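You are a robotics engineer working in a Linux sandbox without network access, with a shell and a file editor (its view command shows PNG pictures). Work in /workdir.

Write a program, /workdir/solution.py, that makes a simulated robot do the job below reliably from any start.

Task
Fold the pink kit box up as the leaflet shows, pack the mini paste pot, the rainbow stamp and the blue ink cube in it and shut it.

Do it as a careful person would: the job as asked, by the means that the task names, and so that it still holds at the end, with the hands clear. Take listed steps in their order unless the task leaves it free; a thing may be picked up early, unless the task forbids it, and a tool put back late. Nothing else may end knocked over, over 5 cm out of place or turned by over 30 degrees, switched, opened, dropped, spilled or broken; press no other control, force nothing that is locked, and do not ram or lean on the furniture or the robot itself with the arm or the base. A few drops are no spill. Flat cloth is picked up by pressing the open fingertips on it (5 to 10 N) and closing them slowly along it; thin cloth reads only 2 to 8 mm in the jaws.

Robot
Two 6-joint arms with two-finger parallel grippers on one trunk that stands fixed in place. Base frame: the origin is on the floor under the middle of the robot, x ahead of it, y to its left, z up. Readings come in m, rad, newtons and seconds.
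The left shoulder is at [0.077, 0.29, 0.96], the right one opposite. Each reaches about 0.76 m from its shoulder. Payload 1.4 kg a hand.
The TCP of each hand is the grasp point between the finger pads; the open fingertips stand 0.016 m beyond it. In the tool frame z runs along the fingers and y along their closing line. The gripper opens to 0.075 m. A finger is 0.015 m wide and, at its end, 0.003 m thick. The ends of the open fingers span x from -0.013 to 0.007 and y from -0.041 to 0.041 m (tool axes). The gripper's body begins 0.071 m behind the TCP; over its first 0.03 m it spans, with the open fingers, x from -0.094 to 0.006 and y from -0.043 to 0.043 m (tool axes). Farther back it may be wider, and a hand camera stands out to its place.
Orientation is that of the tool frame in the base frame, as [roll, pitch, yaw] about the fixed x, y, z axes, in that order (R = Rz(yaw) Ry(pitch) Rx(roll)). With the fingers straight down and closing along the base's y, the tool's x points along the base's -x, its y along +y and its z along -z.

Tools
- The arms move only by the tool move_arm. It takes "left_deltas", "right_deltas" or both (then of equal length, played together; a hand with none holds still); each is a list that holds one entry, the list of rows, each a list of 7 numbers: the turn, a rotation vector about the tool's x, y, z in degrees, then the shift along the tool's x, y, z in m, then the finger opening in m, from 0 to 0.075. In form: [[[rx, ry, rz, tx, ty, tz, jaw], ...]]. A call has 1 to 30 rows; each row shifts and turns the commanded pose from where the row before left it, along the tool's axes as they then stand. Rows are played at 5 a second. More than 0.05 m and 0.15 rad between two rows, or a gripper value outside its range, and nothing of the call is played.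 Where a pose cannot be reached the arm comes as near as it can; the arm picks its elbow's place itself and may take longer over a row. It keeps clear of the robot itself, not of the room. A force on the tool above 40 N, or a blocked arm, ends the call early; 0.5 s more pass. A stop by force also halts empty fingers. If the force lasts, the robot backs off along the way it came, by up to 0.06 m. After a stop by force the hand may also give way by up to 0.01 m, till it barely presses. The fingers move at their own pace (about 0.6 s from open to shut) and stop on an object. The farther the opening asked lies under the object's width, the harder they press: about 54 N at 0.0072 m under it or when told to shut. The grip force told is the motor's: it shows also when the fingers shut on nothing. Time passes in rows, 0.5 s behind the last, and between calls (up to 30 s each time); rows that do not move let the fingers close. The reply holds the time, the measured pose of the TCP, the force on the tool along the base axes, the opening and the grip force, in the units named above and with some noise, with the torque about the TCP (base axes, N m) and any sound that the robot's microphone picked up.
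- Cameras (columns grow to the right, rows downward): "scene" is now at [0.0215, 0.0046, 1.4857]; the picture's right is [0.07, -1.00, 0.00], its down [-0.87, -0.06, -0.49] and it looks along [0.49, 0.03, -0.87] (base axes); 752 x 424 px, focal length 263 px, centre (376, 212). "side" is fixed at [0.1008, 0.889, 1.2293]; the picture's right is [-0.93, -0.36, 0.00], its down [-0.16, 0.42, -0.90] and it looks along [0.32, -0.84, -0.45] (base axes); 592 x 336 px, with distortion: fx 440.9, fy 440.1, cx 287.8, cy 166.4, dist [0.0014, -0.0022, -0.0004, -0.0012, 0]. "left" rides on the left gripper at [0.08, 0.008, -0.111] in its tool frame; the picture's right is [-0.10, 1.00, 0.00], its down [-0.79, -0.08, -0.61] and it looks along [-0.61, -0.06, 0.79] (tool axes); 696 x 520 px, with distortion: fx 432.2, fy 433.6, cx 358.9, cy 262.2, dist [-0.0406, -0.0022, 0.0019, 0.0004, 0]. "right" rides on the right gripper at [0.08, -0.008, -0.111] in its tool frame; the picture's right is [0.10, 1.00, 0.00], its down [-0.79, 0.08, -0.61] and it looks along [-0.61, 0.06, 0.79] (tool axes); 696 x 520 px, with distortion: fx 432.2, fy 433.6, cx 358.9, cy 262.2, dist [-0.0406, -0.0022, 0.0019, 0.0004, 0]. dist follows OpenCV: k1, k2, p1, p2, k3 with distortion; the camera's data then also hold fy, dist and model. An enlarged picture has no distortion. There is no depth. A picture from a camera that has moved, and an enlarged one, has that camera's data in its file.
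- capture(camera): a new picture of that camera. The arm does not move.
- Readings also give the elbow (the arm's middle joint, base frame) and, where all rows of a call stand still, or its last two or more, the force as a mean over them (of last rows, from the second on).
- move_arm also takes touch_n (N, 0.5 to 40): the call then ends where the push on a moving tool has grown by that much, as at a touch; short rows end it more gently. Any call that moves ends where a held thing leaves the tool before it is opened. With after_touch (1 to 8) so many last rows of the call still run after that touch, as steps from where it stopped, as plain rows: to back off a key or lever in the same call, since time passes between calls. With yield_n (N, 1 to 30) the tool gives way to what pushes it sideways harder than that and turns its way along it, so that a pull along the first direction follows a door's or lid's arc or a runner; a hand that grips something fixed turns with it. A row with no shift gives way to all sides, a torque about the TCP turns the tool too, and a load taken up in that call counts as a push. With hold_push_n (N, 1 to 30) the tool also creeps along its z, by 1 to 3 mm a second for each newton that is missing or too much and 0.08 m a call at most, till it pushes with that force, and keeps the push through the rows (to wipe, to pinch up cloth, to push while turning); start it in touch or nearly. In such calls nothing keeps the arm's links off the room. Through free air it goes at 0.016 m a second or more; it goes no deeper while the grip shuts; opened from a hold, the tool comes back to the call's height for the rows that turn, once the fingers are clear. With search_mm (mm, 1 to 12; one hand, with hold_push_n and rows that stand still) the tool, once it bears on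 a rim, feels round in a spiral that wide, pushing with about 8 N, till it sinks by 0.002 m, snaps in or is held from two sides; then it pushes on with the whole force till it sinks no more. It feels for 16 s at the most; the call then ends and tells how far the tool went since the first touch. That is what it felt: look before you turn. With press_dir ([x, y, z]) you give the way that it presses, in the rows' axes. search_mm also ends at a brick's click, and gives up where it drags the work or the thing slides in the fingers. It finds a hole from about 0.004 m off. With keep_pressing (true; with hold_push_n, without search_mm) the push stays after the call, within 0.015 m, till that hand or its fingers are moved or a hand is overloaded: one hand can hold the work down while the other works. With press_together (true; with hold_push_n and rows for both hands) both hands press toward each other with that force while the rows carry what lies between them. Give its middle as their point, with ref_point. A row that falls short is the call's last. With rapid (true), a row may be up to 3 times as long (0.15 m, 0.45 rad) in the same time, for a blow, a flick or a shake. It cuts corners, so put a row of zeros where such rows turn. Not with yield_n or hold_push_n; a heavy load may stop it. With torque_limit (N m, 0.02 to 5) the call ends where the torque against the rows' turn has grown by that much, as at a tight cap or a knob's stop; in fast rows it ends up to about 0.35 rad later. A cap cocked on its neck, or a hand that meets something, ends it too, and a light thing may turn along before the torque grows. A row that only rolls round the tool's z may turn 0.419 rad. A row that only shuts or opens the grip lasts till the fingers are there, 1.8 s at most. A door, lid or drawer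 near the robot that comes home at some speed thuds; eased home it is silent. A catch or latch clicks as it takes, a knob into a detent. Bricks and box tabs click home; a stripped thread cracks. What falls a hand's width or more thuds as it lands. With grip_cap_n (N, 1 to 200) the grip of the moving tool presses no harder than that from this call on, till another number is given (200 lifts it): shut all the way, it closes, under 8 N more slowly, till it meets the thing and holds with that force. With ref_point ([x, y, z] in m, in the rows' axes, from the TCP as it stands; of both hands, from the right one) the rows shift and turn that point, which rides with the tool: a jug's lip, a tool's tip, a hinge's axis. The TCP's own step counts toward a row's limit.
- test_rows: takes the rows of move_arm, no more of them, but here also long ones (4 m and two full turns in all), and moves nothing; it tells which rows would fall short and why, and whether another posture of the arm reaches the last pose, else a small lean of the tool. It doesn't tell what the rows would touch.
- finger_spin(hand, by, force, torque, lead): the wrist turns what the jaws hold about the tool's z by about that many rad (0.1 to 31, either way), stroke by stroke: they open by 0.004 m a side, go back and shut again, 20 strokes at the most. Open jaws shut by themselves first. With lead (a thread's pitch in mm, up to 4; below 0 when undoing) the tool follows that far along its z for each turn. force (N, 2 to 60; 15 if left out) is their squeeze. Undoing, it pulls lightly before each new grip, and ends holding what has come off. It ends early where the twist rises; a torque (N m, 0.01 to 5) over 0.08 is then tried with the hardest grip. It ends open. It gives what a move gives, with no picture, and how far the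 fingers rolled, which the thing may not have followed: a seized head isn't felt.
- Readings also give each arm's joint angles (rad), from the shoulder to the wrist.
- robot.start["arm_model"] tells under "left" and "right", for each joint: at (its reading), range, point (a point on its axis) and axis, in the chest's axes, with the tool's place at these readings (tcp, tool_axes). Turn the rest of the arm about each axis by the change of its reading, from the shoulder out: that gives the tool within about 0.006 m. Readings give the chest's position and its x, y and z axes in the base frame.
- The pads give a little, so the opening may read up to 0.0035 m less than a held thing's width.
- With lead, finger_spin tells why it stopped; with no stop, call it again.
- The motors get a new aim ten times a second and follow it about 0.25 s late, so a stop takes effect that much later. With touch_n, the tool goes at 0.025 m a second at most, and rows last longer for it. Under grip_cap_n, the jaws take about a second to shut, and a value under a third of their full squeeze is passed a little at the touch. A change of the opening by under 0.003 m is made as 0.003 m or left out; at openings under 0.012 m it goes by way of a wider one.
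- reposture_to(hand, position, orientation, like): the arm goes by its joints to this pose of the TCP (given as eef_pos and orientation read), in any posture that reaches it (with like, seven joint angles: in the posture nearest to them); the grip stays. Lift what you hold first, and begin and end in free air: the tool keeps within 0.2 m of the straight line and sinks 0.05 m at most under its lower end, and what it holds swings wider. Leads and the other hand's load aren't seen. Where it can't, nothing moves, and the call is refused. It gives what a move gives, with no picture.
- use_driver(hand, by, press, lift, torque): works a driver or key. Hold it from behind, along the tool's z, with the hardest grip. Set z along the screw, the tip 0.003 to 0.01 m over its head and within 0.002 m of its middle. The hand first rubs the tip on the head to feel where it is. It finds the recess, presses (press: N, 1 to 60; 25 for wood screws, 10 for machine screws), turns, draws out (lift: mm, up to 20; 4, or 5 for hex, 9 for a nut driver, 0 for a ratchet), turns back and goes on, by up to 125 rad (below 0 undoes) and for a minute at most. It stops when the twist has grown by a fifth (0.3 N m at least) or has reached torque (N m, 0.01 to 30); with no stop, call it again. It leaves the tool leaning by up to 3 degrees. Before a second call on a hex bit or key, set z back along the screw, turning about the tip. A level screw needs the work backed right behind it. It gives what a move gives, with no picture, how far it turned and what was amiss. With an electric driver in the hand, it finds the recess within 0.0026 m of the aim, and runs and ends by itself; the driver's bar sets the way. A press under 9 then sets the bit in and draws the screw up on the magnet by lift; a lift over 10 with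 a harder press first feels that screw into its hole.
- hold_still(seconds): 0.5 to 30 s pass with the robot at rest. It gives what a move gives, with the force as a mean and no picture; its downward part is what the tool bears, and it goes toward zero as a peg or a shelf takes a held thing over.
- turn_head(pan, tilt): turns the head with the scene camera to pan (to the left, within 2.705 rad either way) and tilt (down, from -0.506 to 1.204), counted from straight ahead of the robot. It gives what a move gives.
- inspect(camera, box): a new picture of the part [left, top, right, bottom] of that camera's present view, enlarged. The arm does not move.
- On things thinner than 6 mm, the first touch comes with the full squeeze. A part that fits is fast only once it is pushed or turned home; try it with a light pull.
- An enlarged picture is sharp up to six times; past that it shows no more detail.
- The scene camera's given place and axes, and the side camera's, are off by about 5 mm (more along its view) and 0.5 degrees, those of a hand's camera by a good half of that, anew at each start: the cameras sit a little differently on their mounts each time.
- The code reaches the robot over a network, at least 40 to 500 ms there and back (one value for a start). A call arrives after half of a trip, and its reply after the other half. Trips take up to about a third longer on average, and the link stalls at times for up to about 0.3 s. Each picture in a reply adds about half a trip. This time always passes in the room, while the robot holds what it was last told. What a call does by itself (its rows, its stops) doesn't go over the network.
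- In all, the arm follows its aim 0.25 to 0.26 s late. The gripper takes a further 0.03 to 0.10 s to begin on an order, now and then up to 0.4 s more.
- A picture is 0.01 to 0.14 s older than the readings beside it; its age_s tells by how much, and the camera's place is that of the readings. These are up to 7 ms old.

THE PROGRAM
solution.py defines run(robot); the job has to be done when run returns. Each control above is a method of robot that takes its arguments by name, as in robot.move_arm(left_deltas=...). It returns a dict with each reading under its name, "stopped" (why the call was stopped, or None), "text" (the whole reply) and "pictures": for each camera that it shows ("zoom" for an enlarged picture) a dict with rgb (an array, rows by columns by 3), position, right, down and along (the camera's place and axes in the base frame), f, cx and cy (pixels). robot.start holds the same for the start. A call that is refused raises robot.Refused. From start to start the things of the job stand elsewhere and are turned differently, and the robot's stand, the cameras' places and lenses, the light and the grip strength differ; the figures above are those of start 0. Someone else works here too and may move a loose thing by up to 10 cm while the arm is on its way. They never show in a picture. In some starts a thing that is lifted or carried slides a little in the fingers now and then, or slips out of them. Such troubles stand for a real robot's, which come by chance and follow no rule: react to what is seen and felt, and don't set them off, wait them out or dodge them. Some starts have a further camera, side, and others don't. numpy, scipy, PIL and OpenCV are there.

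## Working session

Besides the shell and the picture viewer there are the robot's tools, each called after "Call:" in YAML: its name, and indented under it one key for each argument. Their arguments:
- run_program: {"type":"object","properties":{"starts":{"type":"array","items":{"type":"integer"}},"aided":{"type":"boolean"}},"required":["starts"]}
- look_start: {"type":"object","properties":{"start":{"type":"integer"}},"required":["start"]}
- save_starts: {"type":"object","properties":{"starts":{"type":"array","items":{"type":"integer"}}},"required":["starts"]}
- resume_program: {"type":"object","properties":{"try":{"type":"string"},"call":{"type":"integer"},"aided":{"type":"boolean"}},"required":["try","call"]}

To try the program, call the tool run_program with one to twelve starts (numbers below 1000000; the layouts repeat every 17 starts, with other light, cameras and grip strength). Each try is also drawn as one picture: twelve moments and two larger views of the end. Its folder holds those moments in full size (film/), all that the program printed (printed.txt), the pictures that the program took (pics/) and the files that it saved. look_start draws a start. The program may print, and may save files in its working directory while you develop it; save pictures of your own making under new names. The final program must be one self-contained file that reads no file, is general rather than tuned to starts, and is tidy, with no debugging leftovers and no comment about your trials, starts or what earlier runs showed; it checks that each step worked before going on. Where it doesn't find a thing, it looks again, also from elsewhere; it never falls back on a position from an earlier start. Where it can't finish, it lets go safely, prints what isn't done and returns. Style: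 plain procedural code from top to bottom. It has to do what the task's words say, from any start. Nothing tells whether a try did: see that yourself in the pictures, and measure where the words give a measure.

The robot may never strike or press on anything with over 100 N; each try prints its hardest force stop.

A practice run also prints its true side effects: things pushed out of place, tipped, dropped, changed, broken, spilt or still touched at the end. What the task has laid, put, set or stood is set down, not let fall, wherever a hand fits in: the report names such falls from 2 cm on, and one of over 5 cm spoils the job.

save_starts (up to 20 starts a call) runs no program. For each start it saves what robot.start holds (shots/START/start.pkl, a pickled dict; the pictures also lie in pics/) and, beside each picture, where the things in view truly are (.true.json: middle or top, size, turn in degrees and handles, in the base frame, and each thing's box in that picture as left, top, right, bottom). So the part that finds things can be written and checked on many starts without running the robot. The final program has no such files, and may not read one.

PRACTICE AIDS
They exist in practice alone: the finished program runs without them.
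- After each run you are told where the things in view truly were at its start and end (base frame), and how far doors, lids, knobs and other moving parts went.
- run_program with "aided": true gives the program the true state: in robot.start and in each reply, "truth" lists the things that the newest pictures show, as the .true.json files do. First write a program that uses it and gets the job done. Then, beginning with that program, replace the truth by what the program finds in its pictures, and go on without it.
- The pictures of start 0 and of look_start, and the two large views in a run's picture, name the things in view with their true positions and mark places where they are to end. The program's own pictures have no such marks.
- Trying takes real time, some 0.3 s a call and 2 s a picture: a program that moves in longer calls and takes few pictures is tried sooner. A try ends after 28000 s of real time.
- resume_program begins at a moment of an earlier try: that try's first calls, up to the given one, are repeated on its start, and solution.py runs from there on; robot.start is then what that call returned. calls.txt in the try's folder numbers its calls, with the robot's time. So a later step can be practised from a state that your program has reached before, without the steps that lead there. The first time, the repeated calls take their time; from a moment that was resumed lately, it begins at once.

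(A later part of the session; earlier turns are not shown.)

```bash
cd /workdir; cat dev/job1.py dev/job2.py
```

```text
# ---- the sides --------------------------------------------------------------------------
def overhang(y):
    """How far the blank's near edge stands out over the board's rim."""
    return -BOARD[0] - tf(inv(S['board']) @ S['B'], np.stack([0 * y - 0.1332, y, 0 * y], -1))[..., 0]
def slide_blank(way):
    """Draw the blank toward the robot by its far edge."""
    B = S['B']; y, lean, out = grid(np.arange(-0.08, 0.095, 0.015), np.arange(0, 50, 6), [0.005, 0.008, 0.012]); jaw = 0.05
    R = B[:3, :3] @ turns(Y, -lean) @ DOWN; at = [0.004, 0, 0.016]; P = lambda x, z, aside=0: tf(B, np.c_[x + 0 * y, y + aside, z + 0 * y])
    G = np.stack([poses(R, P(0.1332 + out, 0.035), at), poses(R, P(0.1332 + out, 0), at), poses(R, P(0.1352 - way, 0), at)], 1)
    inside = np.minimum(on_board(P(0.1332 + out, 0, -jaw / 2)), on_board(P(0.1332 + out, 0, jaw / 2)))
    cost = lean / 30 + 15 * np.abs(y - 0.04) + 150 * (0.012 - out) + np.where(inside < 0.002, np.inf, 0)
    (i, score), h = min([(best(h, G, jaw, cost, cloud(PANELS), rival=[]), h) for h in H], key=lambda plan: plan[0][1])
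    if score == np.inf: raise Trouble('no hand reaches the far edge of the blank')
    G = G[i]; note('slide', h, way, y[i], lean[i], out[i]); rest(other(h)); travel(h, G[0], jaw); G = look_again('floor', h, 0.006) @ G; B = S['B']
    line(**{h: moved(G[1], 0.005 * Z)}); settle(h); line(**{h: [G[1]] * 3}, push={h: -4 * Z}); push = B[:3, :3] @ [-3, 0, -4]; goal = G[2]
    for _ in range(3):
        line(**{h: goal}, step=0.004, push={h: push}); short = (tf(here(h), at) - tf(G[2], at)) @ B[:3, 0]
        if short < 0.004: break
        goal = moved(goal, -min(short, 0.012) * B[:3, 0])
    line(**{h: [moved(here(h), 0.004 * Z)] * 2}); line(**{h: moved(aim(h), 0.04 * Z)}, step=0.02); S['B'] = moved(B, -way * B[:3, 0])
LIFT_JAW = 0.04
def lift_plan():
    """How the inner face of the right hand's outer finger can raise the near side by its overhanging edge: score, poses, lean, and the left hand's poses."""
    B = S['B']; y, lean, slant, flip = grid(np.arange(-0.06, 0.061, 0.02), [11, 16, 21], np.arange(-36, 37, 12), [0, 180])
    R = B[:3, :3] @ turns(Y, -lean) @ turns(X, slant) @ turns(Z, 90 + flip) @ DOWN; at = np.c_[0 * y + 0.001, -np.sign(R[:, :, 1] @ B[:3, 0]) * LIFT_JAW / 2, 0 * y + 0.0095]
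    t = np.radians((90 - lean)[:, None] * np.linspace(0, 1, 13)); x = -0.081 - 0.0525 * np.c_[np.full((len(y), 2), 1.15), np.cos(t)]; z = np.c_[0 * y + 0.04, 0 * y, 0.0525 * np.sin(t)] + 0.0005
    G = poses(R[:, None], tf(B, np.stack([x, y[:, None] + 0 * x, z], -1)), at[:, None])
    cost = (21 - lean) / 15 + np.abs(slant) / 30 + 10 * np.abs(y) + np.where(overhang(y) < 0.009, np.inf, 60 * np.maximum(0, 0.015 - overhang(y)))
    score, _, i, P = with_pin(['right'], G[:, [0, 1, 8, 14]], LIFT_JAW, cost, cloud(PANELS)); note('lift', score)
    return score, G[i], lean[i], P
def lift_near_side(G, lean, P):
    """The left hand holds the floor down; the right one presses on the near side's edge, lifts it by friction and takes it."""
    h = 'right'; travel(h, G[0], LIFT_JAW); travel('left', P[0], 0); G = look_again('floor', h, 0.006) @ G; B = S['B']; pin('left', P[1], 18)
    line(right=moved(G[1], 0.008 * Z)); settle(h); line(right=G[1], step=0.003)
    t = np.radians(np.linspace(0, 90 - lean, 13)); inward = np.minimum(7.5, 4.5 * np.tan(np.maximum(0, np.radians(68 - lean) - t))); round_ = np.minimum(2.8, 10 * t)
    F = np.c_[inward * np.cos(t) + round_ * np.sin(t), 0 * t, round_ * np.cos(t) - inward * np.sin(t)] @ B[:3, :3].T
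    line(right=G[2], step=0.002, push={h: F[0] / 3}); press(h, F[0], 3); line(right=list(G[3:]), step=0.02, push={h: F[1:]}); rep(h, 'up')
    S['ang']['left side'] = 90 - lean; deep = backed(G[-1], -0.02); line(right=deep, step=0.004, push={h: F[-1] / 2 + 2 * deep[:3, 2]}); rep(h, 'deep')
    across = np.sign(G[0, :3, 1] @ B[:3, 0]) * G[0, :3, 1]
    line(right=moved(deep, across * (0.001 - LIFT_JAW / 2)), step=0.0041, jaws={h: [0.032, 0.024, 0.016, 0, 0]}, push={h: F[-1] / 2})
    grip(h, 0, 200); took(h, 'left side'); rep(h, 'shut'); unpin('left'); rest('left')
def capture_motions(name, gain):
    """Motions in which open jaws come over a side's edge, steeper than it by `gain` degrees, and bend it up as they shut."""
    grips, along, slant = pinches(name, np.arange(-0.06, 0.061, 0.015), [0.04], np.arange(-50, 51, 10)); end = S['ang'][name] + gain
    edge = np.r_[np.array(PANELS[name][2]) * 0.1332, CARD / 2]; jaws = np.linspace(0.027 * np.tan(np.radians(gain)), 0, 6)
    E = tf(S['B'] @ fold(name, end - np.degrees(np.arctan(jaws / 0.027))), edge); F = S['B'] @ fold(name, end); G = moved((F @ grips)[:, None], E - E[-1] + F[:3, 2] * jaws[:, None] / 2)
    return np.concatenate([backed(G[:, :1], 0.045), G], 1), grips, np.abs(slant) / 35 + 10 * np.abs(along), jaws
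def capture_plan(name, hands, gains, states):
    """The best way to take a side and bring it through the states: score, hand, gain, poses and openings."""
    found = (np.inf,); near = [cloud([name, 'floor'])] * 3 + [cloud([name], *s) for s in states]; F = panel_path(name, states)
    for gain in gains:
        G, grips, cost, jaws = capture_motions(name, gain); P = np.concatenate([G[:, [0, 1, -1]], F @ grips[:, None]], 1); cost = cost + gain / 12
        for h in hands:
            if gain / 12 > found[0]: break
            i, score = best(h, P, np.r_[[jaws[0] + 0.016] * 2, np.full(1 + len(F), 0.004)], cost, near, 0.002, None if len(hands) == 1 else [], 30)
            if score < found[0]: found = (score, h, gain, G[i], jaws)
    return found
def capture(name, h, gain, G, jaws):
    travel(h, G[0], np.clip(jaws[0] + 0.016, 0.03, 0.075)); G = look_again(name, h, 0.01) @ G
    line(**{h: backed(G[1], 0.03)}); settle(h, 0.0015); line(**{h: G[1]}, step=0.006); settle(h, 0.002); rep(h, 'over')
    if gain > 5: line(**{h: list(G[1:])}, step=1, jaws={h: np.where(jaws < 0.012, 0, jaws)})
    grip(h, 0, 200); S['ang'][name] += gain; took(h, name); rep(h, 'captured')
def tip_blank():
    """The right hand presses the overhanging edge down, so that the blank tips up and the left one can take the far side."""
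    B = S['B']; out = overhang(np.array([-0.08, 0.08])).max(); deg = np.degrees(np.arcsin(0.008 / max(out, 0.012))) - 2; pivot = -BOARD[0] * X
    up = S['board'] @ poses(turns(Y, -deg), pivot, pivot) @ inv(S['board']) @ B; R, lean = stances(25); skip = ['left side', 'left front ear', 'left back ear']
    y, k = grid(np.arange(-0.07, 0.071, 0.02), range(len(R))); k = k.astype(int); P = np.c_[0 * y - 0.1285, y, 0 * y + CARD]
    G = poses(R[k, None], np.stack([tf(B, P) + 0.04 * Z, tf(B, P), tf(up, P), tf(B, P) + 0.03 * Z, tf(B, P) + [0.02, -0.15, 0.06]], 1) + 0.0035 * Z, BALL)
    G = G[choose('tip the blank up', 'right', G, 0, lean[k] / 20 + 200 * (out - overhang(y)) + 8 * np.abs(y + 0.03), [cloud(skip)] * 2 + [cloud(skip, up)] * 3)]
    travel('right', G[0], 0); look_again('floor', 'right', 0.004); line(right=moved(G[1], 0.006 * Z)); settle('right')
    line(right=[G[1], G[2]], step=0.002, push={'right': -3 * Z}); press('right', -6 * Z, 3); S['B'] = up; rep('right', 'tipped'); look('left')
    score, *plan = capture_plan('right side', ['left'], range(36, 69, 4), [state(ang={'right side': 75})]); note('capture', score, *plan[:2])
    if score == np.inf: raise Trouble('the left hand finds no way to take the far side')
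    capture('right side', *plan); press('right'); line(right=list(G[3:])); rest('right')
    follow([s for s in [state(B, {'right side': deg}) for deg in range(76, 130, 8)] if can_follow('left', [s])][:1] or [state()])
def first_side():
    """Slide the blank over the board's rim or, once it is there, get hold of one side: the near one by its edge, or else the far one by tipping it up."""
    score, *plan = lift_plan(); B = S['B']; way = 0.016 - overhang(np.array(-0.04))
    if score < 7: return lift_near_side(*plan)
    S['B'] = moved(B, -way * S['board'][:3, 0]); hopeless = way < 0.004 or lift_plan()[0] > 6; S['B'] = B
    if hopeless: way = 0.018 - overhang(np.array([-0.08, 0.08])).max()
    if hopeless and way < 0.003: tip_blank()
    else: slide_blank(way)
def footprint(boxes, names=PANELS):
    return np.vstack([tf(B, DOTS[n]) for B in boxes for n in names])[::2, :2]
def placement():
    """Where the box is best folded: before the robot, on the board, and clear of what stands about."""
    x, y, yaw = grid(np.arange(0.35, 0.46, 0.01), np.arange(-0.04, 0.2, 0.01), np.arange(18, 37, 3)); B = poses(turns(Z, yaw), np.c_[x, y, 0 * x + S['board'][2, 3]])
    inside = on_board(tf(B, [[0.081, 0.02, 0], [-0.081, 0.02, 0], [0, -0.0845, 0], [0, 0.0845, 0]])).min(1)
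    u, v, _ = tf(inv(S['board']) @ B, [[0.1222, 0.276, 0], [0.0615, 0.3422, 0], [0.1332, -0.14, 0], [0.1332, 0.14, 0], [-0.0615, 0.3422, 0]]).T
    P = tf(inv(B), [M[:3, 3] for M in S['things'].values()]); crowded = (nearest(P[..., :2], footprint([np.eye(4)])) < 0.041).sum(1)
    cost = 0.5 * crowded + ((x - 0.385) / 0.025) ** 2 + ((y - 0.05) / 0.04) ** 2 + ((yaw - 24) / 6) ** 2 + np.where((inside < 0.012) | (u.max(0) > 0.19) | (v.max(0) > 0.42), np.inf, 0)
    return B[cost.argmin()]
def carry(wall, B):
    """Take the box by a wall and set it down at B."""
    way = lambda: [state(C, {wall: max(S['ang'][wall], 75)}) for C in (moved(S['B'], 0.008 * Z), moved(B, 0.008 * Z), B)]
    for h in list(S['held']):
        if not can_follow(h, way()): bend(h, wall); rest(h); look(*H)
    h = hold(wall, way()); follow(way()); rep(h, 'placed')
def bend(h, name):
    """Turn the held side as far as the arm allows, bring it back to where it will stay, and let go."""
    for deg in range(144, 85, -6):
        if can_follow(h, [state(ang={name: a}) for a in (80, (80 + deg) / 2, deg)]): break
    note('bend', deg); follow([state(ang={name: deg})], {h: -5 * Z}); rep(h, 'bent'); dwell(8 if deg > 130 else 2)
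    follow([state(ang={name: max(62, 0.56 * deg)})], {h: -2 * Z}); let_go(h); S['ang'][name] = 0.56 * deg
def fold_side(name):
    """Take a side and turn it as far past upright as an arm can."""
    for end in (140, 125, 110):
        score, *plan = capture_plan(name, H, range(0, 49, 6), [state(ang={name: a}) for a in (90, (90 + end) / 2, end)])
        if score < 10: break
    else: raise Trouble('no hand finds a way to fold the ' + name)
    note('side', name, end, score, *plan[:2]); rest(other(plan[0])); capture(name, *plan); bend(plan[0], name); rest(plan[0])
def raised(name, deg, wall=None):
    """The state in which a panel lies where it is and the rest of the box is turned up about its crease; a held side stays upright."""
    ang = {**S['ang'], name: deg}; B = panel(name) @ inv(frames(np.eye(4), ang)[name])
    if wall: ang[wall] = 75 - 0.8 * deg
    return moved(B, max(0, S['board'][2, 3] - tf(B, DOTS['floor'])[:, 2].min()) * Z), ang
def prefold(name, wall):
    """Give the flat side its first bend: one hand holds it down while the other lifts the rest of the box by the other side."""
    way = lambda most: [raised(name, a, wall) for a in np.linspace(S['ang'][name], most, 7)]
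    def plan(hands, grips, cost):
        for most in (68, 60, 52, 44):
            G, near = hold_motions(wall, way(most)[2::2], grips); score, h, i, P = with_pin(hands, G, 0.012, cost, near, way(most)[2::2], name)
            if score < 7: break
        return score + (68 - most) / 6, h, G[i, 1], P, most
    (h, (_, held)), = S['held'].items(); score, _, G, P, most = plan([h], held[None], np.zeros(1))
    if score > 8: bend(h, wall); rest(h); look(*H); score, h, G, P, most = plan(H, *wall_grips(wall))
    if score == np.inf: raise Trouble('the hands find no way to lift the ' + name)
    g = other(h); kept = 0.52 * most; note('prefold', name, h, wall, score, most); rest(g); was = S['B']
    if h not in S['held']: grasp(h, wall, G)
    travel(g, P[0], 0); look_again(name, g); states = way(most); took(h, wall); unsure(name.replace('side', 'lid wing'))
    pin(g, moved(P[1], (S['B'] @ inv(was) @ P[1] - P[1])[:3, 3] * [1, 1, 0])); follow(states); rep(h, 'raised'); dwell(2)
    follow([s for s in states[-2::-1] if s[1][name] > kept] + [raised(name, kept, wall)]); unpin(g); rest(g)
    follow([(B, {**ang, name: kept}) for B, ang in states[::-1] if ang[name] < kept]); rep(h, 'down')
def cleared(way):
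    """Whether nothing stands in the way of the box, through these poses and later as a tray; else one thing is set aside."""
    zone = np.vstack([footprint([between(A, B, t) for A, B in zip(way, way[1:]) for t in np.linspace(0, 1, 4)], below('back wall') + ['floor'] if S['locked'] else PANELS),
                      footprint([tray_at(5), tray_at(25)], below('back wall') + ['floor'])])
    for name in SIZES:
        if in_way(name, zone) and not (S['locked'] and inside(name)): set_aside(name, zone); return False
    return True
def start_sides():
    """Get hold of one side, carry the blank to its place by it, and give the other side its first bend."""
    flat, up = sorted(SIDES, key=S['ang'].get); place = S['place'] = placement(); down = S['ang'][up] < 25
    if not cleared([S['B'], moved(S['B'], -down * max(0, 0.02 - overhang(np.array(-0.04))) * S['board'][:3, 0]), place]): return
    if down: first_side()
    elif S['ang'][up] < 58: return fold_side(up)
    if down and not S['held']: return
    flat, up = sorted(SIDES, key=S['ang'].get); carry(up, place); prefold(flat, up)
    for h in list(S['held']): bend(h, up)
# ---- the ears ---------------------------------------------------------------------------------
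def sweep_motions(ear, end):
    """Motions in which shut fingers come down beside an ear of an upright side and push it round to `end`, low down so that the side stays put."""
    at, out, axis = crease(ear); deg = np.linspace(S['ang'][ear], end, 10); states = [state(ang={ear: a}) for a in deg]; F = panel_path(ear, states); n = F[:, :3, 2]; upward = axis * np.sign(F[0, 2, :3] @ axis)
    R, lean = stances(43, 8); r, k = grid([0.033, 0.041], range(len(R))); k = k.astype(int); R, lean = R[k, None], lean[k]
    face = np.swapaxes(tf(F, at + r[:, None] * out), 0, 1); rise = F[:, :3, :3] @ upward; face += rise * ((S['B'][2, 3] + 0.016 - face[..., 2]) / rise[:, 2])[..., None]
    x, y, z = (np.einsum('nsi,si->ns', R[..., i] + 0 * n, n) for i in range(3))
    shank = np.maximum(0.005 * x, -0.04 * x) + 0.009 * np.abs(y) - 0.034 * z; ball = face - np.maximum(0.005, shank)[..., None] * n; start = ball[:, :1] - 0.012 * n[0]
    G = poses(R, np.concatenate([start - 0.065 * R[..., 2], start, ball], 1), BALL); high = np.maximum(0, shank - 0.002)
    cost = lean / 40 + 50 * (0.041 - r) + 30 * high.max(1) + 200 * high[:, -2:].mean(1)
    return G, cost, n * np.minimum(1.2, (deg - deg[0]) / 25)[:, None], states
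def fold_ear(ear, end):
    """Push an ear well past its place and keep it there a while, as the other hand holds the box by its floor or its front wall."""
    G, cost, push, states = sweep_motions(ear, end); some = [0, 1, 5, 8, 11]; P = None; near = [cloud()] * 2 + [cloud([ear], *states[j - 2]) for j in some[2:]]
    if S['held']: h = 'left'; i, score = best(h, G[:, some], 0, cost, near, 0.002)
    else: score, h, i, P = with_pin(H, G[:, some], 0, cost, near, states[-1:], backing=PANELS[ear][0])
    if score == np.inf: raise Trouble('the hands find no way to fold the ' + ear)
    g = other(h); note('sweep', ear, h, score, cost[i]); was = S['B']
    if P is not None: rest(g)
    travel(h, G[i, 0], 0)
    if P is not None: travel(g, P[0], 0)
    look_again(PANELS[ear][0], h); G, _, push, states = sweep_motions(ear, end); G = G[i]; unsure(PANELS[ear][0])
    if P is not None: pin(g, moved(P[1], (S['B'] @ inv(was) @ P[1] - P[1])[:3, 3] * [1, 1, 0]))
    line(**{h: G[1]}); settle(h, 0.0015); line(**{h: list(G[2:])}, step=1, push={h: push}); rep(h, 'end'); bear(h, push[-1], unit(push[-1])); rep(h, 'borne'); dwell(5)
    back = [j for j in range(8, -1, -1) if states[j + 1][1][ear] > 0.56 * end - 8]
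    line(**{h: list(G[2:][back])}, step=1, push={h: push[back] * np.linspace(0.7, 0, len(back))[:, None]})
    S['ang'][ear] = 0.56 * end; line(**{h: backed(aim(h), 0.06)}, step=0.015)
    if P is not None: unpin(g)
    rest(h)
def refold(ear):
    hold('front wall', [state()], ['right']); follow([state()], {'right': -8 * Z}); fold_ear(ear, 166); follow([state()])
# ---- the loose things --------------------------------------------------------------------
def thing_grips(name):
    """Grips from above in a thing's own frame, how far askew each may be set on, their cost, the width between the fingers and the opening."""
    lie = S['lie'][name]; plain = is_round(name, lie); size = np.abs(LIES[name][lie][0][:3, :3]) @ SIZES[name]
    turn, lean, askew = grid(np.arange(0, 360, 15 if plain else 90), np.r_[-53, -50, np.arange(-48, 49, 6), 50, 53], [0] if plain else [-20, -10, 0, 10, 20])
    width = np.where(turn % 180, *size[:2]); height = 0.013 + max(0, S['board'][2, 3] - S['things'][name][2, 3]); R = turns(Z, turn) @ turns(Y, lean) @ DOWN
    G = poses(R, height * Z - 0.012 * R[:, :, 2] * [1, 1, 0] * (np.abs(lean)[:, None] > 45), [-0.001, 0, 0.008])
    return G, poses(turns(Z, askew), 0 * G[:, :3, 3]), np.abs(lean) / 20 + np.abs(askew) / 12 + 50 * np.maximum(0, width - 0.035), width, width + 0.024 + 0.0004 * np.abs(askew)
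def shift_plan(name, spots, cost, high):
    """The best way to pick a thing up, lift it so high and set it on one of the spots: score, hand, poses for both ends, width and opening, and its new place."""
    grips, askew, price, width, jaw = thing_grips(name); near = cloud([name]); G = level(S['things'][name], 0.012 * Z) @ askew @ grips; found = (np.inf,)
    G = np.stack([moved(backed(G, 0.02), (high - 0.015) * Z), backed(G, 0.045), G], 1)
    for h in H:
        ok = np.flatnonzero(room(h, G).min(1) > 0.07); ok = ok[np.argsort(price[ok])[:80]]; scores = price[ok] + np.array([best(h, G[i:i + 1], jaw[i], 0, near, 0.002, [])[1] for i in ok])
        for first, i in sorted(zip(scores, ok))[:14]:
            if first >= found[0]: break
            P = spots @ grips[i]; P = np.stack([moved(P, high * Z), P], 1); j, score = best(h, P, width[i] + 0.014, cost, near, 0.004, [], 20)
            if first + score < found[0]: found = (first + score, h, G[i], P[j], width[i], min(0.075, jaw[i]), spots[j])
    return found
def bring(h, start, above, G):
    """Carry what a hand holds through `start` and `above`, and lower it to G."""
    line(**{h: start}, step=0.015); travel(h, above); line(**{h: moved(G, 0.008 * Z)}, step=0.015); settle(h, 0.002); line(**{h: moved(G, -0.002 * Z)}, step=0.004); rep(h, 'put')
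def shift_thing(name, spots, cost, high, worst=np.inf):
    """Pick a thing up and set it on one of the spots, or back where it was if that fails; says whether there was a good enough way to."""
    for _ in range(4):
        score, *plan = shift_plan(name, spots, cost, high); was, lie = S['things'][name], S['lie'][name]
        if score >= worst: return False
        h, G, P, width, jaw, spot = plan; note('move', name, lie, h, score, np.degrees(np.arccos(-G[2, 2, 2])), spot[:2, 3].round(2))
        rest(other(h)); travel(h, G[1], jaw); look_again(name, h, 1); G = level(S['things'][name], 0.012 * Z) @ inv(level(was, 0.012 * Z)) @ G
        if (np.array(apart(was, S['things'][name])) < [0.008, 15]).all() and (lie == S['lie'][name] or S['again'] > 2): break
    else: raise Trouble('the %s does not stay where it was seen' % name)
    line(**{h: backed(G[2], 0.028)}); settle(h, 0.0015); line(**{h: G[2]}, step=0.007); settle(h, 0.002); grip(h, 0, 15); rep(h, 'grip')
    if gap(h) < 0.012 or abs(gap(h) - width - 0.002) > 0.009 + 0.003 * S['again']: lose(name); raise Trouble('the %s is not well in the grip' % name)
    was = S['things'].pop(name); S['aloft'].add(name); S['carrying'] = True
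    if not attempt(bring, h, G[0], *P):
        spot, P = was, G[::2]
        if gap(h) > 0.012: attempt(bring, h, moved(aim(h), 0.01 * Z), *P)
    S['carrying'] = False; S['things'][name] = spot
    if gap(h) < 0.012: S['things'][name] = moved(was, (here(h) - was)[:3, 3] * [1, 1, 0]); lose(name); raise Trouble('the %s has slipped out of the fingers' % name)
    grip(h, min(0.075, gap(h) + 0.014), 200); S['aloft'].discard(name); line(**{h: P[0]}, step=0.015)
    return True
def in_way(name, zone):
    return nearest(S['things'][name][:2, 3], zone) < 0.04
def others(name):
    return [M[:2, 3] for n, M in S['things'].items() if n != name]
def set_aside(name, zone):
    """Move a thing to a handy place on the board, away from the points `zone`."""
    spots = resting(*grid(np.arange(-0.135, 0.136, 0.015), np.arange(-0.375, 0.1, 0.015), np.arange(0, 360, 30))); P = spots[:, :2, 3]
    free, away = nearest(P, zone), nearest(P, others(name)); k = (free > 0.05) & (away > 0.06); far = nearest(P, [S['arm'][h]['point'][0, :2] for h in H])
    if not shift_thing(name, spots[k], 25 * np.maximum(0, [0.09 - free, 0.09 - away, far - 0.42]).sum(0)[k], 0.055): raise Trouble('no hand finds a way to move the ' + name)
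def inside(name):
    return name not in S['missing'] and np.abs(tf(inv(S['B']), S['things'][name][:3, 3]))[:2].max() < 0.075
def packed(name):
    return inside(name) and name not in S['aloft']
def pack():
    """Put the next thing into the tray, or first bring it nearer if no hand can do that in one go; one that has fallen in is set down anew."""
    name = min((name for name in SIZES if not packed(name)), key=lambda name: not inside(name))
    x, y, yaw = grid([-0.033, 0.033], [-0.028, 0.036], np.arange(0, 360, 15)); spots = S['B'] @ poses(turns(Z, yaw), np.c_[x, y, 0 * x + CARD])
    away = nearest(spots[:, :2, 3], others(name)); cost = np.abs((yaw + 45) % 90 - 45) / 60 + np.where(away > 0.052, 0, np.inf)
    if shift_thing(name, spots, cost, 0.085, 8 if inside(name) else 4.5 + S['again']): return
    if inside(name): S['aloft'].discard(name)
    else: set_aside(name, cloud(SIZES)[:-1, :2])
def find_missing():
    """Go over the board with the hand cameras until all things have been seen."""
    for u, v in ((-0.09, -0.24), (-0.09, -0.35), (0.09, -0.35), (0.09, -0.24), (0, -0.08), (0, 0.1), (0, 0.3)):
        h = 'right' if v < 0 else 'left'
        if S['missing']: rest(other(h)); attempt(view, h, tf(S['board'], [u, v, 0]))
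    if S['missing']: raise Trouble('the %s is nowhere to be seen' % ' and the '.join(S['missing']))
```

```bash
cd /workdir; cat dev/job3.py dev/job4.py; cat /tmp/all.out
```

```text
# ---- the front wall -----------------------------------------------------------------------
def on_face(name, ang, r):
    """The point of a panel's outer face that lies r from the middle of its crease, in the box's frame."""
    at, out, _ = crease(name)
    return tf(frames(np.eye(4), {**S['ang'], **ang})[name], at + r * out - CARD / 2 * Z)
def leaning(point, lean):
    """A tool that stands on a point and leans toward the box's front, with its fingers shutting across the front wall."""
    return poses(turns(X, lean) @ DOWN, point)
def variants(P):
    """The motion P shifted along the wall, slanted and turned about, with the cost of each."""
    along, slant, flip = grid([-0.04, -0.02, 0, 0.02], np.arange(-30, 31, 10), [0, 180])
    G = moved(np.array(P) @ poses(turns(Y, slant) @ turns(Z, flip), np.zeros((len(flip), 3)), [0.001, 0, 0.015])[:, None], along[:, None, None] * X)
    return S['B'] @ G, 15 * np.abs(along) + np.abs(slant) / 20
def rolled(a, b):
    """The angles of the front wall's three panels when it stands at a and the inner wall is turned against it by b."""
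    top = min(0.85 * b, 97)
    return {'front wall': a, 'wall top': top, 'inner wall': b - top}
def front_angles():
    return S['ang']['front wall'], S['ang']['wall top'] + S['ang']['inner wall']
def roll_motions():
    """Shut fingers push the front wall up and roll the inner wall over it."""
    a, b = front_angles(); steps = [(t, b) for t in np.linspace(a, 72, 4)] + [(90, t) for t in np.linspace(b, 150, 9)]
    P = [leaning(on_face('inner wall', rolled(a, b), 0.02), np.interp(b, [20, 150], [55, 12])) for a, b in steps]; P = [moved(P[0], [0, -0.045, 0.04]), moved(P[0], [0, -0.045, -0.003])] + P
    b = np.radians([0, 0] + [b for _, b in steps]); push = np.c_[0 * b, np.cos(b), -np.sin(b)] * np.interp(range(len(b)), [2, 3, 6, 8], [0, 1.2, 1.2, 8])[:, None]
    return *variants(P), push @ S['B'][:3, :3].T
def squeeze_motions(a):
    """One finger pushes the front wall up; the other then draws the inner wall down against it."""
    P = [leaning(on_face('front wall', rolled(t, 0), 0.03), np.interp(t, [a, 90], [max(38, 92 - a), 38])) @ poses(np.eye(3), 0.035 * Y) for t in np.linspace(a, 90, 4)]; jaws = [0.07] * 6
    P = [backed(moved(P[0], -0.008 * Y), 0.06), moved(P[0], -0.008 * Y)] + P
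    for b, r, low in ((80, 0.033, 0.03), (95, 0.033, 0.028), (110, 0.033, 0.026), (125, 0.034, 0.024), (140, 0.034, 0.022), (155, 0.035, 0.02), (168, 0.035, 0.018)):
        inner, outer = on_face('inner wall', rolled(90, b), r), on_face('front wall', rolled(90, b), low); span = inner - outer
        P.append(leaning((inner + outer) / 2, np.degrees(np.arctan2(span[2], span[1])))); jaws.append(np.linalg.norm(span))
    return *variants(P), np.array(jaws)
def roll_front():
    """The left hand braces the near side; the right one rolls the inner wall over, squeezes it shut and seats its tabs."""
    h = 'right'; wall = 'left side'; a, b = front_angles(); fresh = b < 70; Q, cost, jaws = squeeze_motions(50 if fresh else min(a, 88)); rival = []
    if fresh:
        G, price, push = roll_motions(); some = [0, 1, 2, 6, 9, 12, 14]; G = G[choose('roll the inner wall', h, G[:, some], 0, price, [cloud()] + [cloud(FRONT)] * 6, 0.002, [])]
        cost = cost + np.abs(postures(h, Q[:, -1]) - postures(h, G[-1]))[:, 5]; rival = [swept(h, G[some], 0)]
    i = choose('squeeze the front wall', h, Q, jaws, cost, cloud(FRONT), 0.002, []); rival = np.vstack(rival + [swept(h, Q[i, ::2], jaws[::2])])
    grips, cost = wall_grips(wall); P, near = hold_motions(wall, [state(ang={wall: 89.5})], grips)
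    j = choose('brace', 'left', P, 0.012, cost + 30 * np.maximum(0, 0.03 - grips[:, 1, 3]), near, 0.002, rival)
    rest(h); was = S['B']; grasp('left', wall, P[j, 1]); follow([state()], {'left': -12 * Z})
    if fresh: roll(h, inv(was) @ G, push @ was[:3, :3])
    else: brace()
    squeeze(h, i); seat(h); let_go('left')
def brace():
    follow([state(ang={'left side': 89.5})], {'left': -12 * Z}); rep('left', 'braced')
def roll(h, G, push):
    """Roll the inner wall over by the motion G, with these pushes (both in the box's frame)."""
    travel(h, S['B'] @ G[0], 0); look_again('floor', h, 0.008); G, push = S['B'] @ G, push @ S['B'][:3, :3].T
    line(right=G[1]); settle(h, 0.002); line(right=list(G[2:6]), step=1, push={h: push[2:6]}); rep(h, 'up'); brace()
    for k in range(6, len(G), 3): line(right=list(G[k:k + 3]), step=1, turn=20, push={h: push[k:k + 3]})
    bear(h, push[-1], unit(push[-1])); rep(h, 'borne'); dwell(2)
    line(right=list(G[-2:-6:-1]), step=1, turn=20, push={h: push[-2:-6:-1] * [[0.6], [0.4], [0.2], [0]]}); line(right=moved(G[-5], 0.05 * Z), step=0.015); rep(h, 'off')
    S['ang'].update({**rolled(50, 85), 'right side': max(84, S['ang']['right side'])})
def squeeze(h, i):
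    """Straddle the rolled front wall, push it upright and draw the inner wall down against it."""
    plan = lambda: squeeze_motions(min(S['ang']['front wall'], 88)); Q, _, jaws = plan(); travel(h, Q[i, 0], jaws[0]); look_again('floor', h, 0.008)
    if front_angles()[1] < 60: raise Trouble('the inner wall has not rolled over')
    Q = plan()[0][i]; line(right=Q[1]); settle(h, 0.002); rep(h, 'at'); inward = S['B'][:3, 1]
    line(right=list(Q[2:6]), step=1, turn=20, push={h: np.outer([0, 2, 3, 4], inward)}); rep(h, 'up')
    for k in range(6, len(Q)): line(right=Q[k], step=0.006, jaws={h: jaws[k]}, push={h: 3 * inward - np.interp(k, [6, 9, 12], [1, 4, 1]) * Z})
    rep(h, 'squeezed'); S['ang'].update(dict.fromkeys(FRONT + SIDES, 90)); unsure(*FRONT, *SIDES); mark('squeezed')
def seat(h):
    """Squeeze the doubled wall shut and draw its inner half down with a light grip; if the tabs do not click, press on its top."""
    S['heard'] = ''; grip(h, 0, 200); dwell(1); rep(h, 'shut'); took(h, 'front wall'); press(h)
    grip(h, 0, 12); dwell(1); press(h, -12 * Z, 3); A = aim(h); press(h, -22 * Z, 3); dwell(1); rep(h, 'down')
    press(h, rows=3); grip(h, 0.02, 200); rep(h, 'open'); del S['held'][h]
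    top = poses(A[:3, :3], tf(A, TIP) + (S['B'][2, 3] + 0.054 - tf(A, TIP)[2]) * Z + 0.001 * S['B'][:3, 1], TIP); line(right=moved(top, 0.012 * Z), step=0.015)
    for force in (18, 28):
        if 'click' in S['heard']: break
        grip(h, 0); settle(h, 0.001); line(right=top, step=0.004); press(h, -force * Z, 4); dwell(1); rep(h, 'pressed'); press(h, rows=3); line(right=moved(top, 0.012 * Z))
    line(right=moved(top, 0.04 * Z), step=0.015); S['locked'] = 'click' in S['heard']
def raise_front():
    """Give the flat front wall its first bend by tipping the box onto it, then roll it."""
    if S['ang']['front wall'] < 15:
        way = lambda: [raised('front wall', a) for a in np.linspace(S['ang']['front wall'], 48, 7)]
        h = hold('left side', way()[3::3], H, -0.03); states = way(); follow(states, {h: -4 * Z}); rep(h, 'raised'); dwell(2)
        follow([(B, {**ang, 'front wall': max(24, ang['front wall'])}) for B, ang in states[-2::-1]]); rep(h, 'down'); hands_off(); look(*H)
    roll_front()
# ---- the lid ---------------------------------------------------------------------------------
def tray_at(yaw, pitch=0):
    """The tray's pose while the lid is worked on: on the board before the robot, or tipped onto its front edge."""
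    p = np.array([0.38, 0.03, 0]); p += S['board'][:3, 0] * max(0, -0.095 - tf(inv(S['board']), p)[0]); B = poses(turns(Z, yaw) @ turns(X, pitch), p)
    return moved(B, (S['board'][2, 3] + 0.003 * (pitch > 0) - tf(B, DOTS['floor'] - CARD / 2 * Z)[:, 2].min()) * Z)
# the pinch (along the crease, from it, slant, which way round); the way and the end (tray's yaw, back wall, lid, the panel itself); seconds to wait
TWISTS = {'right lid wing': ((-0.062, 0.038, 90, 1), [(25, 87, 0, 20), (25, 65, 15, 90), (28, 47, 28, 166)], (27, 28, 12, 93), 8),
          'left lid wing': ((0.059, 0.039, -78, 0), [(25, 48, 14, 75), (25, 53, 14, 166)], (25, 26, 8, 93), 8),
          'flap': ((0.007, 0.029, 30, 1), [(15, 30, 8, 70), (5, 25, 8, 115)], (5, 22, 8, 60), 2)}
def twist(name):
    """The right hand tips the tray so that the left one can pinch a wing or the flap, and turn it well past its place."""
    (along, depth, slant, flip), way, kept, seconds = TWISTS[name]; now = dict(S['ang']); pinch = pinches(name, [along], [depth], [slant])[0][flip]
    at = lambda yaw, back, lid, deg: state(tray_at(yaw), {'back wall': back, 'lid': lid, name: deg})
    way = [at(*w) for w in way if w[3] > now[name] or w[3] == 20]; pitch = np.clip((15 if now[name] > 60 else 29) + 0.3 * (22 - now['back wall']), 10, 35)
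    lift = lambda: [state(B) for B in (moved(S['B'], 0.004 * Z), moved(tray_at(25), 0.004 * Z), tray_at(25, pitch))]
    hold('front wall', lift() + way[-1:], ['right']); rest('left'); follow(lift()); unsure('back wall', 'lid'); look('left'); rep('right', 'shown')
    grasp('left', name, panel(name) @ pinch, 0.04); unsure('flap')
    if now[name] > 60: way = way[-1:]
    elif now['back wall'] < 10: way = [at(25, 35, 0, S['ang'][name])] + way
    follow(way); rep('left', 'turned'); dwell(seconds); follow([at(*kept)]); del S['held']['left']; grip('left', 0.02); line(left=backed(aim('left'), 0.045))
    S['ang'].update({'back wall': 22, 'lid': 7})
def poke_motions(states, depth):
    """Motions in which shut fingers, at a steady lean, stay against the lid's outer face `depth` from its crease; their cost, and the way they push."""
    at, out, axis = crease('lid'); F = panel_path('lid', states); n = F[:, :3, 2]; R, lean = stances(61); s, k = grid([-0.02, 0, 0.02], range(len(R))); k = k.astype(int); R, lean = R[k], lean[k]
    P = tf(F, (at + depth[:, None] * out + s[:, None, None] * axis)[:, :, None])[:, :, 0]; facing = R[:, :, 2] @ n.T; off = 0.0043 + 0.03 * np.maximum(0, 0.3 - facing)
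    cost = lean / 60 + 8 * np.abs(s) + 3 * np.maximum(0, 0.7 - facing[:, -1]) + 6 * np.maximum(0, -0.1 - facing[:, 0]) + 2 * np.abs(R[:, :, 0] @ S['B'][:3, 1])
    return poses(R[:, None], P - off[..., None] * n, BALL), cost, n
def tuck_motions():
    """Motions in which the side of a shut finger takes the flap's tip round without slipping, and then stands on the front wall."""
    states = [state(ang={'flap': t}) for t in np.linspace(S['ang']['flap'], 106, 6)]; tip = tf(panel_path('flap', states), [0, 0.3422, CARD / 2]); B = S['B']
    lean, slant, flip = grid([14, 20], [-20, -10, 0, 10, 20], [0, 180]); R = B[:3, :3] @ turns(X, lean) @ turns(Y, slant) @ turns(Z, flip) @ DOWN
    G = poses(R[:, None], tip[None], np.c_[0 * lean + 0.001, 0.0045 * np.sign(R[:, :, 1] @ B[:3, 1]), 0 * lean + 0.003][:, None]); end = poses(R, tf(B, [0, -0.0765, 0.0605]), BALL)
    G = np.concatenate([moved(G[:, :1], 0.02 * Z - 0.025 * B[:3, 1]), moved(G[:, :1], -0.012 * B[:3, 1]), G, end[:, None]], 1)
    return G, np.abs(slant) / 20 + lean / 40, [cloud()] * 2 + [cloud(['flap'], *s) for s in states + states[-1:]]
def shut_lid():
    """The left fingertip brings the lid up and over, the right one guides the flap in, and the left one presses the lid home."""
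    at = lambda back, lid: state(ang={'back wall': back, 'lid': lid}); b, l = S['ang']['back wall'], S['ang']['lid']; was = S['B']
    states = [at(b + (90 - b) * t, l + (24 - l) * t) for t in np.linspace(0, 1, 7)] + [at(90, t) for t in (30, 36, 42, 48, 55, 62, 67, 72, 76, 80, 85, 90)]
    G, cost, n = poke_motions(states, np.interp(range(len(states)), [6, 12], [0.142, 0.115])); some = [0, 3, 6, 10, 12, 18]; start = backed(moved(G[:, :1], -0.012 * n[0]), 0.05)
    i = choose('shut the lid', 'left', np.concatenate([start, G[:, some]], 1), 0, cost, [cloud()] + [cloud(['lid'], *states[j]) for j in some], 0.001, []); G, start = G[i], start[i, 0]
    grips, cost = wall_grips('front wall'); P, near = hold_motions('front wall', states[6:7], grips)
    P = P[choose('hold the tray', 'right', P, 0.012, cost, near, 0.002, swept('left', G[some[:3]], 0)), 1]
    grasp('right', 'front wall', P); follow([state()], {'right': -10 * Z}); travel('left', start, 0); look_again('lid', 'left'); D = S['B'] @ inv(was); G = D @ G
    line(left=backed(D @ start, -0.05))
    for a, b in ((0, 4), (4, 7)): line(left=list(G[a:b]), step=0.012, push={'left': n[b - 1]})
    S['ang'].update({'back wall': 90, 'lid': 24}); rep('left', 'rise'); let_go('right'); rest('right')
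    for a, b, push in ((7, 9, 1.5), (9, 11, 1.5), (11, 13, 0.8)):
        line(left=list(G[a:b]), step=0.008, push={'left': push * n[b]}); rep('left', 'fall')
        if np.linalg.norm(miss('left')) > 0.012: raise Trouble('the lid jams')
    S['ang']['lid'] = 62; was = S['B']; look('right'); Q, cost, near = tuck_motions(); i = choose('tuck the flap in', 'right', Q, 0, cost, near, 0.001)
    travel('right', Q[i, 0], 0); look_again('flap', 'right'); Q = tuck_motions()[0][i]; G = S['B'] @ inv(was) @ G; y = S['B'][:3, 1]; line(right=Q[1]); settle('right', 0.0015)
    for k, push in ((2, 0.5), (4, 1.5), (6, 2.5)): line(right=list(Q[k:k + 2]), step=0.004, push={'right': push * y}); rep('right', 'flap')
    line(left=list(G[13:15]), right=[between(Q[7], Q[8], 0.5), Q[8]], step=0.004, push={'right': 2.5 * y, 'left': -2 * Z}); rep('right', 'end'); bear('right', 2.5 * y, y)
    line(left=list(G[15:17]), step=0.003, push={'left': -4 * Z}); rep('left', 'in'); line(right=moved(aim('right'), 0.01 * Z - 0.03 * y), step=0.005)
    line(left=list(G[17:]), step=0.003, push={'left': -5 * Z}); press('left', -12 * Z, 3); rep('left', 'pressed'); dwell(3)
    press('left'); line(left=moved(G[-1], 0.05 * Z), step=0.005); S['ang'].update({'lid': 92, 'flap': 88})
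```

```bash
cd /workdir; cat dev/dbg.py; sleep 240; cat /tmp/all.out
```

```text
import sys, time, pickle, copy, traceback; sys.path.insert(0, "/workdir/dev")
np.set_printoptions(precision=4, suppress=True, linewidth=200)
short = lambda n: ''.join(w[0] for w in n.split()) if n != 'flap' else 'flap'
def note(*a):
    if S.get('verbose', 1): print(*[round(float(x), 3) if isinstance(x, (float, np.floating)) else x for x in a])
def logcall(control, reply):
    S['calls'] = S.get('calls', 0) + 1
    if control in ('capture', 'inspect'):
        S.setdefault('pics', []).append(dict(next(iter(reply['pictures'].values())))); S.setdefault('truths', []).extend(reply.get('truth') or [])
    for l in reply['text'].split('\n'):
        if 'heard' in l: print('HEARD', S['calls'], l)
    if reply['stopped']: print('STOP', S['calls'], reply['stopped'])
def from_truth(t):
    t = {a['name'].replace('pink kit box ', '').replace('lid flap', 'flap'): a for a in t}; ang = {n: t[n]['now'] for n in PANELS if n in t and 'now' in t[n]}; out = {}
    if 'pink kit box' in t:
        b = t['pink kit box']; B0 = poses(turns(Z, b['yaw']), np.array(b['centre']) - 0.001 * Z); flat = b['tilt'] == 0 and b['centre'][2] < 0.7395
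        if flat: B0[2, 3] = 0.738
        ns = [n for n in PANELS if n in t and 'pivot' in t[n]]; mk = lambda x: B0 @ nudge(x * [1 - flat, 1 - flat, 1, 1, 1, 1 - flat])
        def res(x):
            F = frames(mk(x), {**S['ang'], **ang}); out = list(tf(mk(x), [0, 0, CARD / 2]) - b['centre'])
            for n in ns:
                d = tf(inv(F[PANELS[n][0]]), t[n]['pivot']) - np.r_[PANELS[n][1], CARD / 2]; c = np.cross(np.r_[PANELS[n][2], 0], Z)
                out += list(d - c * (d @ c) * ('ear' in n or 'wing' in n))
            return np.r_[out, x * 1e-3]
        out['B'] = mk(least_squares(res, np.zeros(6)).x)
    if 'black project board' in t: b = t['black project board']; out['board'] = poses(turns(Z, b['yaw'] + 90), np.r_[b['centre'][:2], 0.738])
    for n in SIZES:
        if n in t: out[n] = poses(turns(Z, t[n]['yaw']), np.array(t[n]['centre']) - SIZES[n][2] / 2 * Z)
    return ang, {k: S.get('gauge', np.eye(4)) @ M for k, M in out.items()}
def errors(ang, M, prior, seen=SIZES):
    out = []; bad = []; tot = lambda A, n: A[n] + A.get('wall top', S['ang']['wall top']) * (n == 'inner wall')
    if 'B' in M:
        D = inv(M['B']) @ S['B']; d, r = apart(M['B'], S['B']); p = apart(M['B'], prior['B']); out.append('B %.0f/%.1f>%.0f/%.1f' % (1e3 * p[0], p[1], 1e3 * d, r))
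        if d > 0.004 or r > 3: bad.append('B'); out.append('%s%s' % ((D[:3, 3] * 1e3).round().astype(int).tolist(), np.degrees(rv(D)).round().astype(int).tolist()))
    for n in ang:
        e = abs(tot(S['ang'], n) - tot(ang, n))
        if n != 'wall top' and e > 3: out.append('%s %.0f>%.0f(%.0f)' % (short(n), tot(prior['ang'], n), tot(S['ang'], n), tot(ang, n))); bad += [n] * bool(e > 7)
    for n in SIZES:
        if n in M:
            c = [0, 0, SIZES[n][2] / 2]; d = np.linalg.norm(tf(S['things'][n], c) - tf(M[n], c)) if n in S['things'] else 1
            if d > 0.004: out.append('%s %.0f%s' % (n.split()[-1], 1e3 * d, '' if n in seen else '?')); bad += [n] * bool(d > 0.008 and n in seen)
    return ' '.join(out), bad
def snapshot():
    s = {k: v for k, v in S.items() if k not in ('robot', 'pics', 'truths', 'scene', 'r')}; s['r'] = {k: v for k, v in S['r'].items() if k not in ('pictures', 'truth')}
    if 'scene' in S: s['scene'] = {**S['scene'], 'rgb': S['scene']['rgb'].shape}
    return copy.deepcopy(s)
def restore(s, robot=None):
    S.clear(); S.update(copy.deepcopy(s), robot=robot); S.setdefault('again', 0); S.setdefault('lie', dict.fromkeys(SIZES, 0)); S.setdefault('lost', set()); S.setdefault('aloft', set()); S.setdefault('carrying', False); S['scene']['rgb'] = np.zeros(S['scene']['rgb'], np.uint8)
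real_look = look
def look(*hands):
    if S.get('fake'): return list(SIZES)
    prior = snapshot(); S['pics'] = []; S['truths'] = []; seen = real_look(*hands); who = [t.name for t in traceback.extract_stack()][-4:-1]
    ang, M = from_truth(S['truths'])
    if 'gauge' not in S and 'B' in M: M = {k: S['B'] @ inv(M['B']) @ v for k, v in M.items()}
    text, bad = errors(ang, M, prior, seen); print('LOOK', S['calls'], ''.join(h[0] for h in hands), 'H' * len(S['held']), text, 'BAD' * bool(bad))
    if S.get('dump'):
        for p in S['pics']: p['png'] = cv2.imencode('.png', p.pop('rgb'))[1]
        pickle.dump(dict(pics=S['pics'], prior=prior, ang=ang, M=M, hands=hands, who=who), open('/workdir/data/%s_%04d.pkl' % (S['dump'], S['calls']), 'wb'))
    if S.get('crutch'):
        for n in bad:
            if n == 'B': S['B'] = M[n]
            elif n in SIZES: S['things'][n] = M[n]
            else: S['ang'].update({k: ang[k] for k in ([n, 'wall top'] if n == 'inner wall' else [n]) if k in ang})
    return seen
def mark(what):
    if S.get('fake') or S.get('marked') == S['calls']: return
    S['marked'] = S['calls']; S['step'] = what; print('OK', what, S['calls'], ' '.join('%s=%.0f' % (short(n), a) for n, a in S['ang'].items() if abs(a) > 2), '%.0fs' % (time.time() - S.get('t0', 0)))
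    pickle.dump(snapshot(), open('/workdir/state/%s_%d.pkl' % (S.get('dump'), S['calls']), 'wb'))
def load(robot, name):
    restore(pickle.load(open('/workdir/state/%s.pkl' % name, 'rb')), robot); S['t0'] = time.time();  S.setdefault('seen', dict(S['ang']))
def resume(robot, name, tag, **kw):
    load(robot, name); s = name.split('_')[0].lstrip('abcdefghijklmnopqrstuvwxyz'); S.update(dump=tag + s, **kw); sys.stdout = open('/workdir/data/log_%s%s.txt' % (tag, s), 'w', buffering=1)
def angles(*cameras):
    S['truths'] = []
    for c in cameras or ['scene']: call('capture', camera=c)
    ang, M = from_truth(S['truths']); S['pics'] = []; d, r = apart(M['B'], S['B']) if 'B' in M else (0, 0)
    return ' '.join('%s=%.0f' % (short(n), a) for n, a in ang.items() if abs(a) > 2 and short(n) in S.get('show', short(n)).split()) + ' B %.0f/%.0f' % (1e3 * d, r)
def rep(h, tag=''):
    if not S.get('fake'): print(' ', tag, S['calls'], *(miss(h) * 1e3).round(0).astype(int), 'g%.1f' % (1e3 * gap(h)), angles() if tag in S.get('reps', []) else '')
def which(robot):
    import shots
    p = np.array([a for a in robot.start['truth'] if a['name'] == 'pink kit box'][0]['centre'])
    return int(np.argmin([np.linalg.norm(p - shots.truth(s)['pink kit box']['centre']) for s in range(17)]))
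class Fake:
    def __init__(self, s):
        import shots; self.start = shots.start(s)
def fake(s):
    global send, settle, dwell, anchor
    import shots
    def send(cmds, **kw):
        for h, c in cmds.items():
            a = S['arm'][h]; a['cmd'], a['jaw'] = c[-1]; a['q'] = a['aim']; S['r'][h + '_finger_gap'] = max(0.036 if kw.get('grip_cap_n') == 15 or S['carrying'] else 0.002, a['jaw'])
        S['rows'] = S.get('rows', 0) + len(c)
    settle = anchor = lambda *a, **k: None; dwell = lambda s: S.update(heard='click')
    if isinstance(s, str): load(None, s)
    else:
        S.clear(); setup(Fake(s)); S['ang'] = dict(FLAT); M = from_truth(shots.truth(s).values())[1]; S.update(B=M['B'], board=M['board'], missing=set())
        S['things'] = {n: resting(*tf(inv(S['board']), M[n][:3, 3])[:2, None], np.degrees(rv(inv(S['board']) @ M[n])[2:]))[0] for n in SIZES}
    S['fake'] = 1
def rest_of(what=None):
    names = [s[0] for s in steps()]; return steps()[names.index(S['step']) + 1 if what is None else [what in n for n in names].index(True):]
def guard(f, *a):
    try: f(*a)
    except Trouble as e: print('TROUBLE', e, [t.name for t in traceback.extract_tb(e.__traceback__)][1:]); mark('trouble')
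    except Exception: traceback.print_exc(file=sys.stdout)
def begin(robot, tag, **kw):
    setup(robot); s = which(robot); sys.stdout = open('/workdir/data/log_%s%d.txt' % (tag, s), 'w', buffering=1); S.update(calls=0, dump='%s%d' % (tag, s), t0=time.time(), **kw)
    find_blank(); calibrate(); S['truths'] = []; scene_view(cloud()[:-1]); M = from_truth(robot.start['truth'] + S['truths'])[1]; S['gauge'] = S['B'] @ inv(M['B']); D = inv(S['gauge'] @ M['board']) @ S['board']
    print('gauge', (1e3 * (S['B'] - M['B'])[:3, 3]).round(1), 'board', (1e3 * D[:3, 3]).round(1), np.degrees(rv(D)[2]).round(2), *[np.degrees(a['error'][:6]).round(1) for a in S['arm'].values()]); mark('calibrated')
-- 0 ++++++++++++++++15s 2944
-- 1 ++++++++++++++++13s 2707
-- 6 ++++++++++++++++15s 2937
-- 10 ++++++++++++++++15s 3088
-- 15 ++++++++++++++++16s 2755
-- 16 ++++++++++++++Trouble: the rainbow stamp is not well in the grip
Trouble: the rainbow stamp is nowhere to be seen
Trouble: the rainbow stamp is nowhere to be seen
Trouble: the rainbow stamp is nowhere to be seen
Trouble: the rainbow stamp is nowhere to be seen
Trouble: the rainbow stamp is nowhere to be seen
Trouble: the rainbow stamp is nowhere to be seen
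Trouble: the rainbow stamp is nowhere to be seen
Trouble: the rainbow stamp is nowhere to be seen
Trouble: the rainbow stamp is nowhere to be seen
Trouble: the rainbow stamp is nowhere to be seen
Trouble: the rainbow stamp is nowhere to be seen
Trouble: the rainbow stamp is nowhere to be seen
Trouble: the rainbow stamp is nowhere to be seen
Trouble: the rainbow stamp is nowhere to be seen
Trouble: could not pack the pot, the stamp and the cube
Not done: pack the pot, the stamp and the cube; shut the lid
16s 4722
```

```bash
cd /workdir; export OMP_NUM_THREADS=1; cat dev/te.txt; echo ------; cat dev/tk.txt; ls data | sed 's/_.*//' | sort | uniq -c | tr '\n' ' '
```

```text
if __name__ == '__main__':
    E={n:[] for n in SIZES}; t0=time.time()
    for pat in sys.argv[1].split(','):
      for k,(f,d,views) in enumerate(kcases(pat,int(sys.argv[2]))):
        if 'gauge' not in d['prior'] or d['prior']['ang']['lid']>50: continue
        maps=[thing_maps(v) for v in views]
        for n in SIZES:
            if n not in d['M'] or f.startswith('h16') and n==POT and int(f[-4:])>70: continue
            T=d['M'][n]; c=[0,0,SIZES[n][2]/2]; S['missing'].add(n); S['things'].pop(n,None); ok=find_thing(n,views,maps); s,C,lie=S['dbg']; e=np.linalg.norm(tf(C,c)-tf(T,c))*1e3
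            E[n].append((ok,e,s,len(views)))
            if e>8 and s>0.5 or e>8 and len(views)>2: print(f,n.split()[-1],len(views),'s%.2f e%.0f'%(s,e),tf(inv(S['board']),C[:3,3]).round(2),tf(inv(S['board']),T[:3,3]).round(2))
    for n,e in E.items():
        e=np.array(e,float); k=e[:,1]<8; print(n,len(e),'right',k.sum(),'found',(k*e[:,0]).sum(),'scores5/25/50',np.percentile(e[k,2],[5,25,50]).round(2),'err50/90',np.percentile(e[k,1],[50,90]).round(1),'wrong',np.sort(e[~k,2])[::-1][:5].round(2))
    print('%.0fs'%(time.time()-t0))
------
def cases():
    for f,d,views in kcases():
        n=d['name']
        if n in d['t']: yield f,n,tf(S['gauge'],d['t'][n]['centre']),d['t'][n]['tilt'],views
    for k,(f,d,views) in enumerate(kcases('h16',2)):
        if 1<k<7: yield f,POT,tf(S['gauge'],[0.431,-0.176,0.752]),180,views
for f,n,c,tilt,views in cases():
    maps=[thing_maps(v) for v in views]; S['missing']=set(); S['things'][n]=poses(np.eye(3),np.r_[c[:2]+0.04,0.738]); out=[]
    R=[likeliest(n,lie,views,maps) for lie in range(len(LIES[n]))]; s,lie,C=max(R,key=lambda r:r[0])
    print(f,n.split()[-1],len(views),'tilt',tilt,'lie',lie,'e%.0f'%(1e3*np.linalg.norm(tf(C@LIES[n][lie][0],SIZES[n][2]/2*Z)-c)),*['%.2f'%r[0] for r in R])
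      3 cal       3 calm       1 errs.pkl      49 f5      49 g0       2 g1      56 g10      54 g12      53 g15      37 g2       2 g6      57 g8      50 h0      51 h10      81 h12      53 h14      85 h15     107 h16      55 h5      54 h7      63 h8       7 k2      13 k3       4 k5      10 k8      30 log 
```

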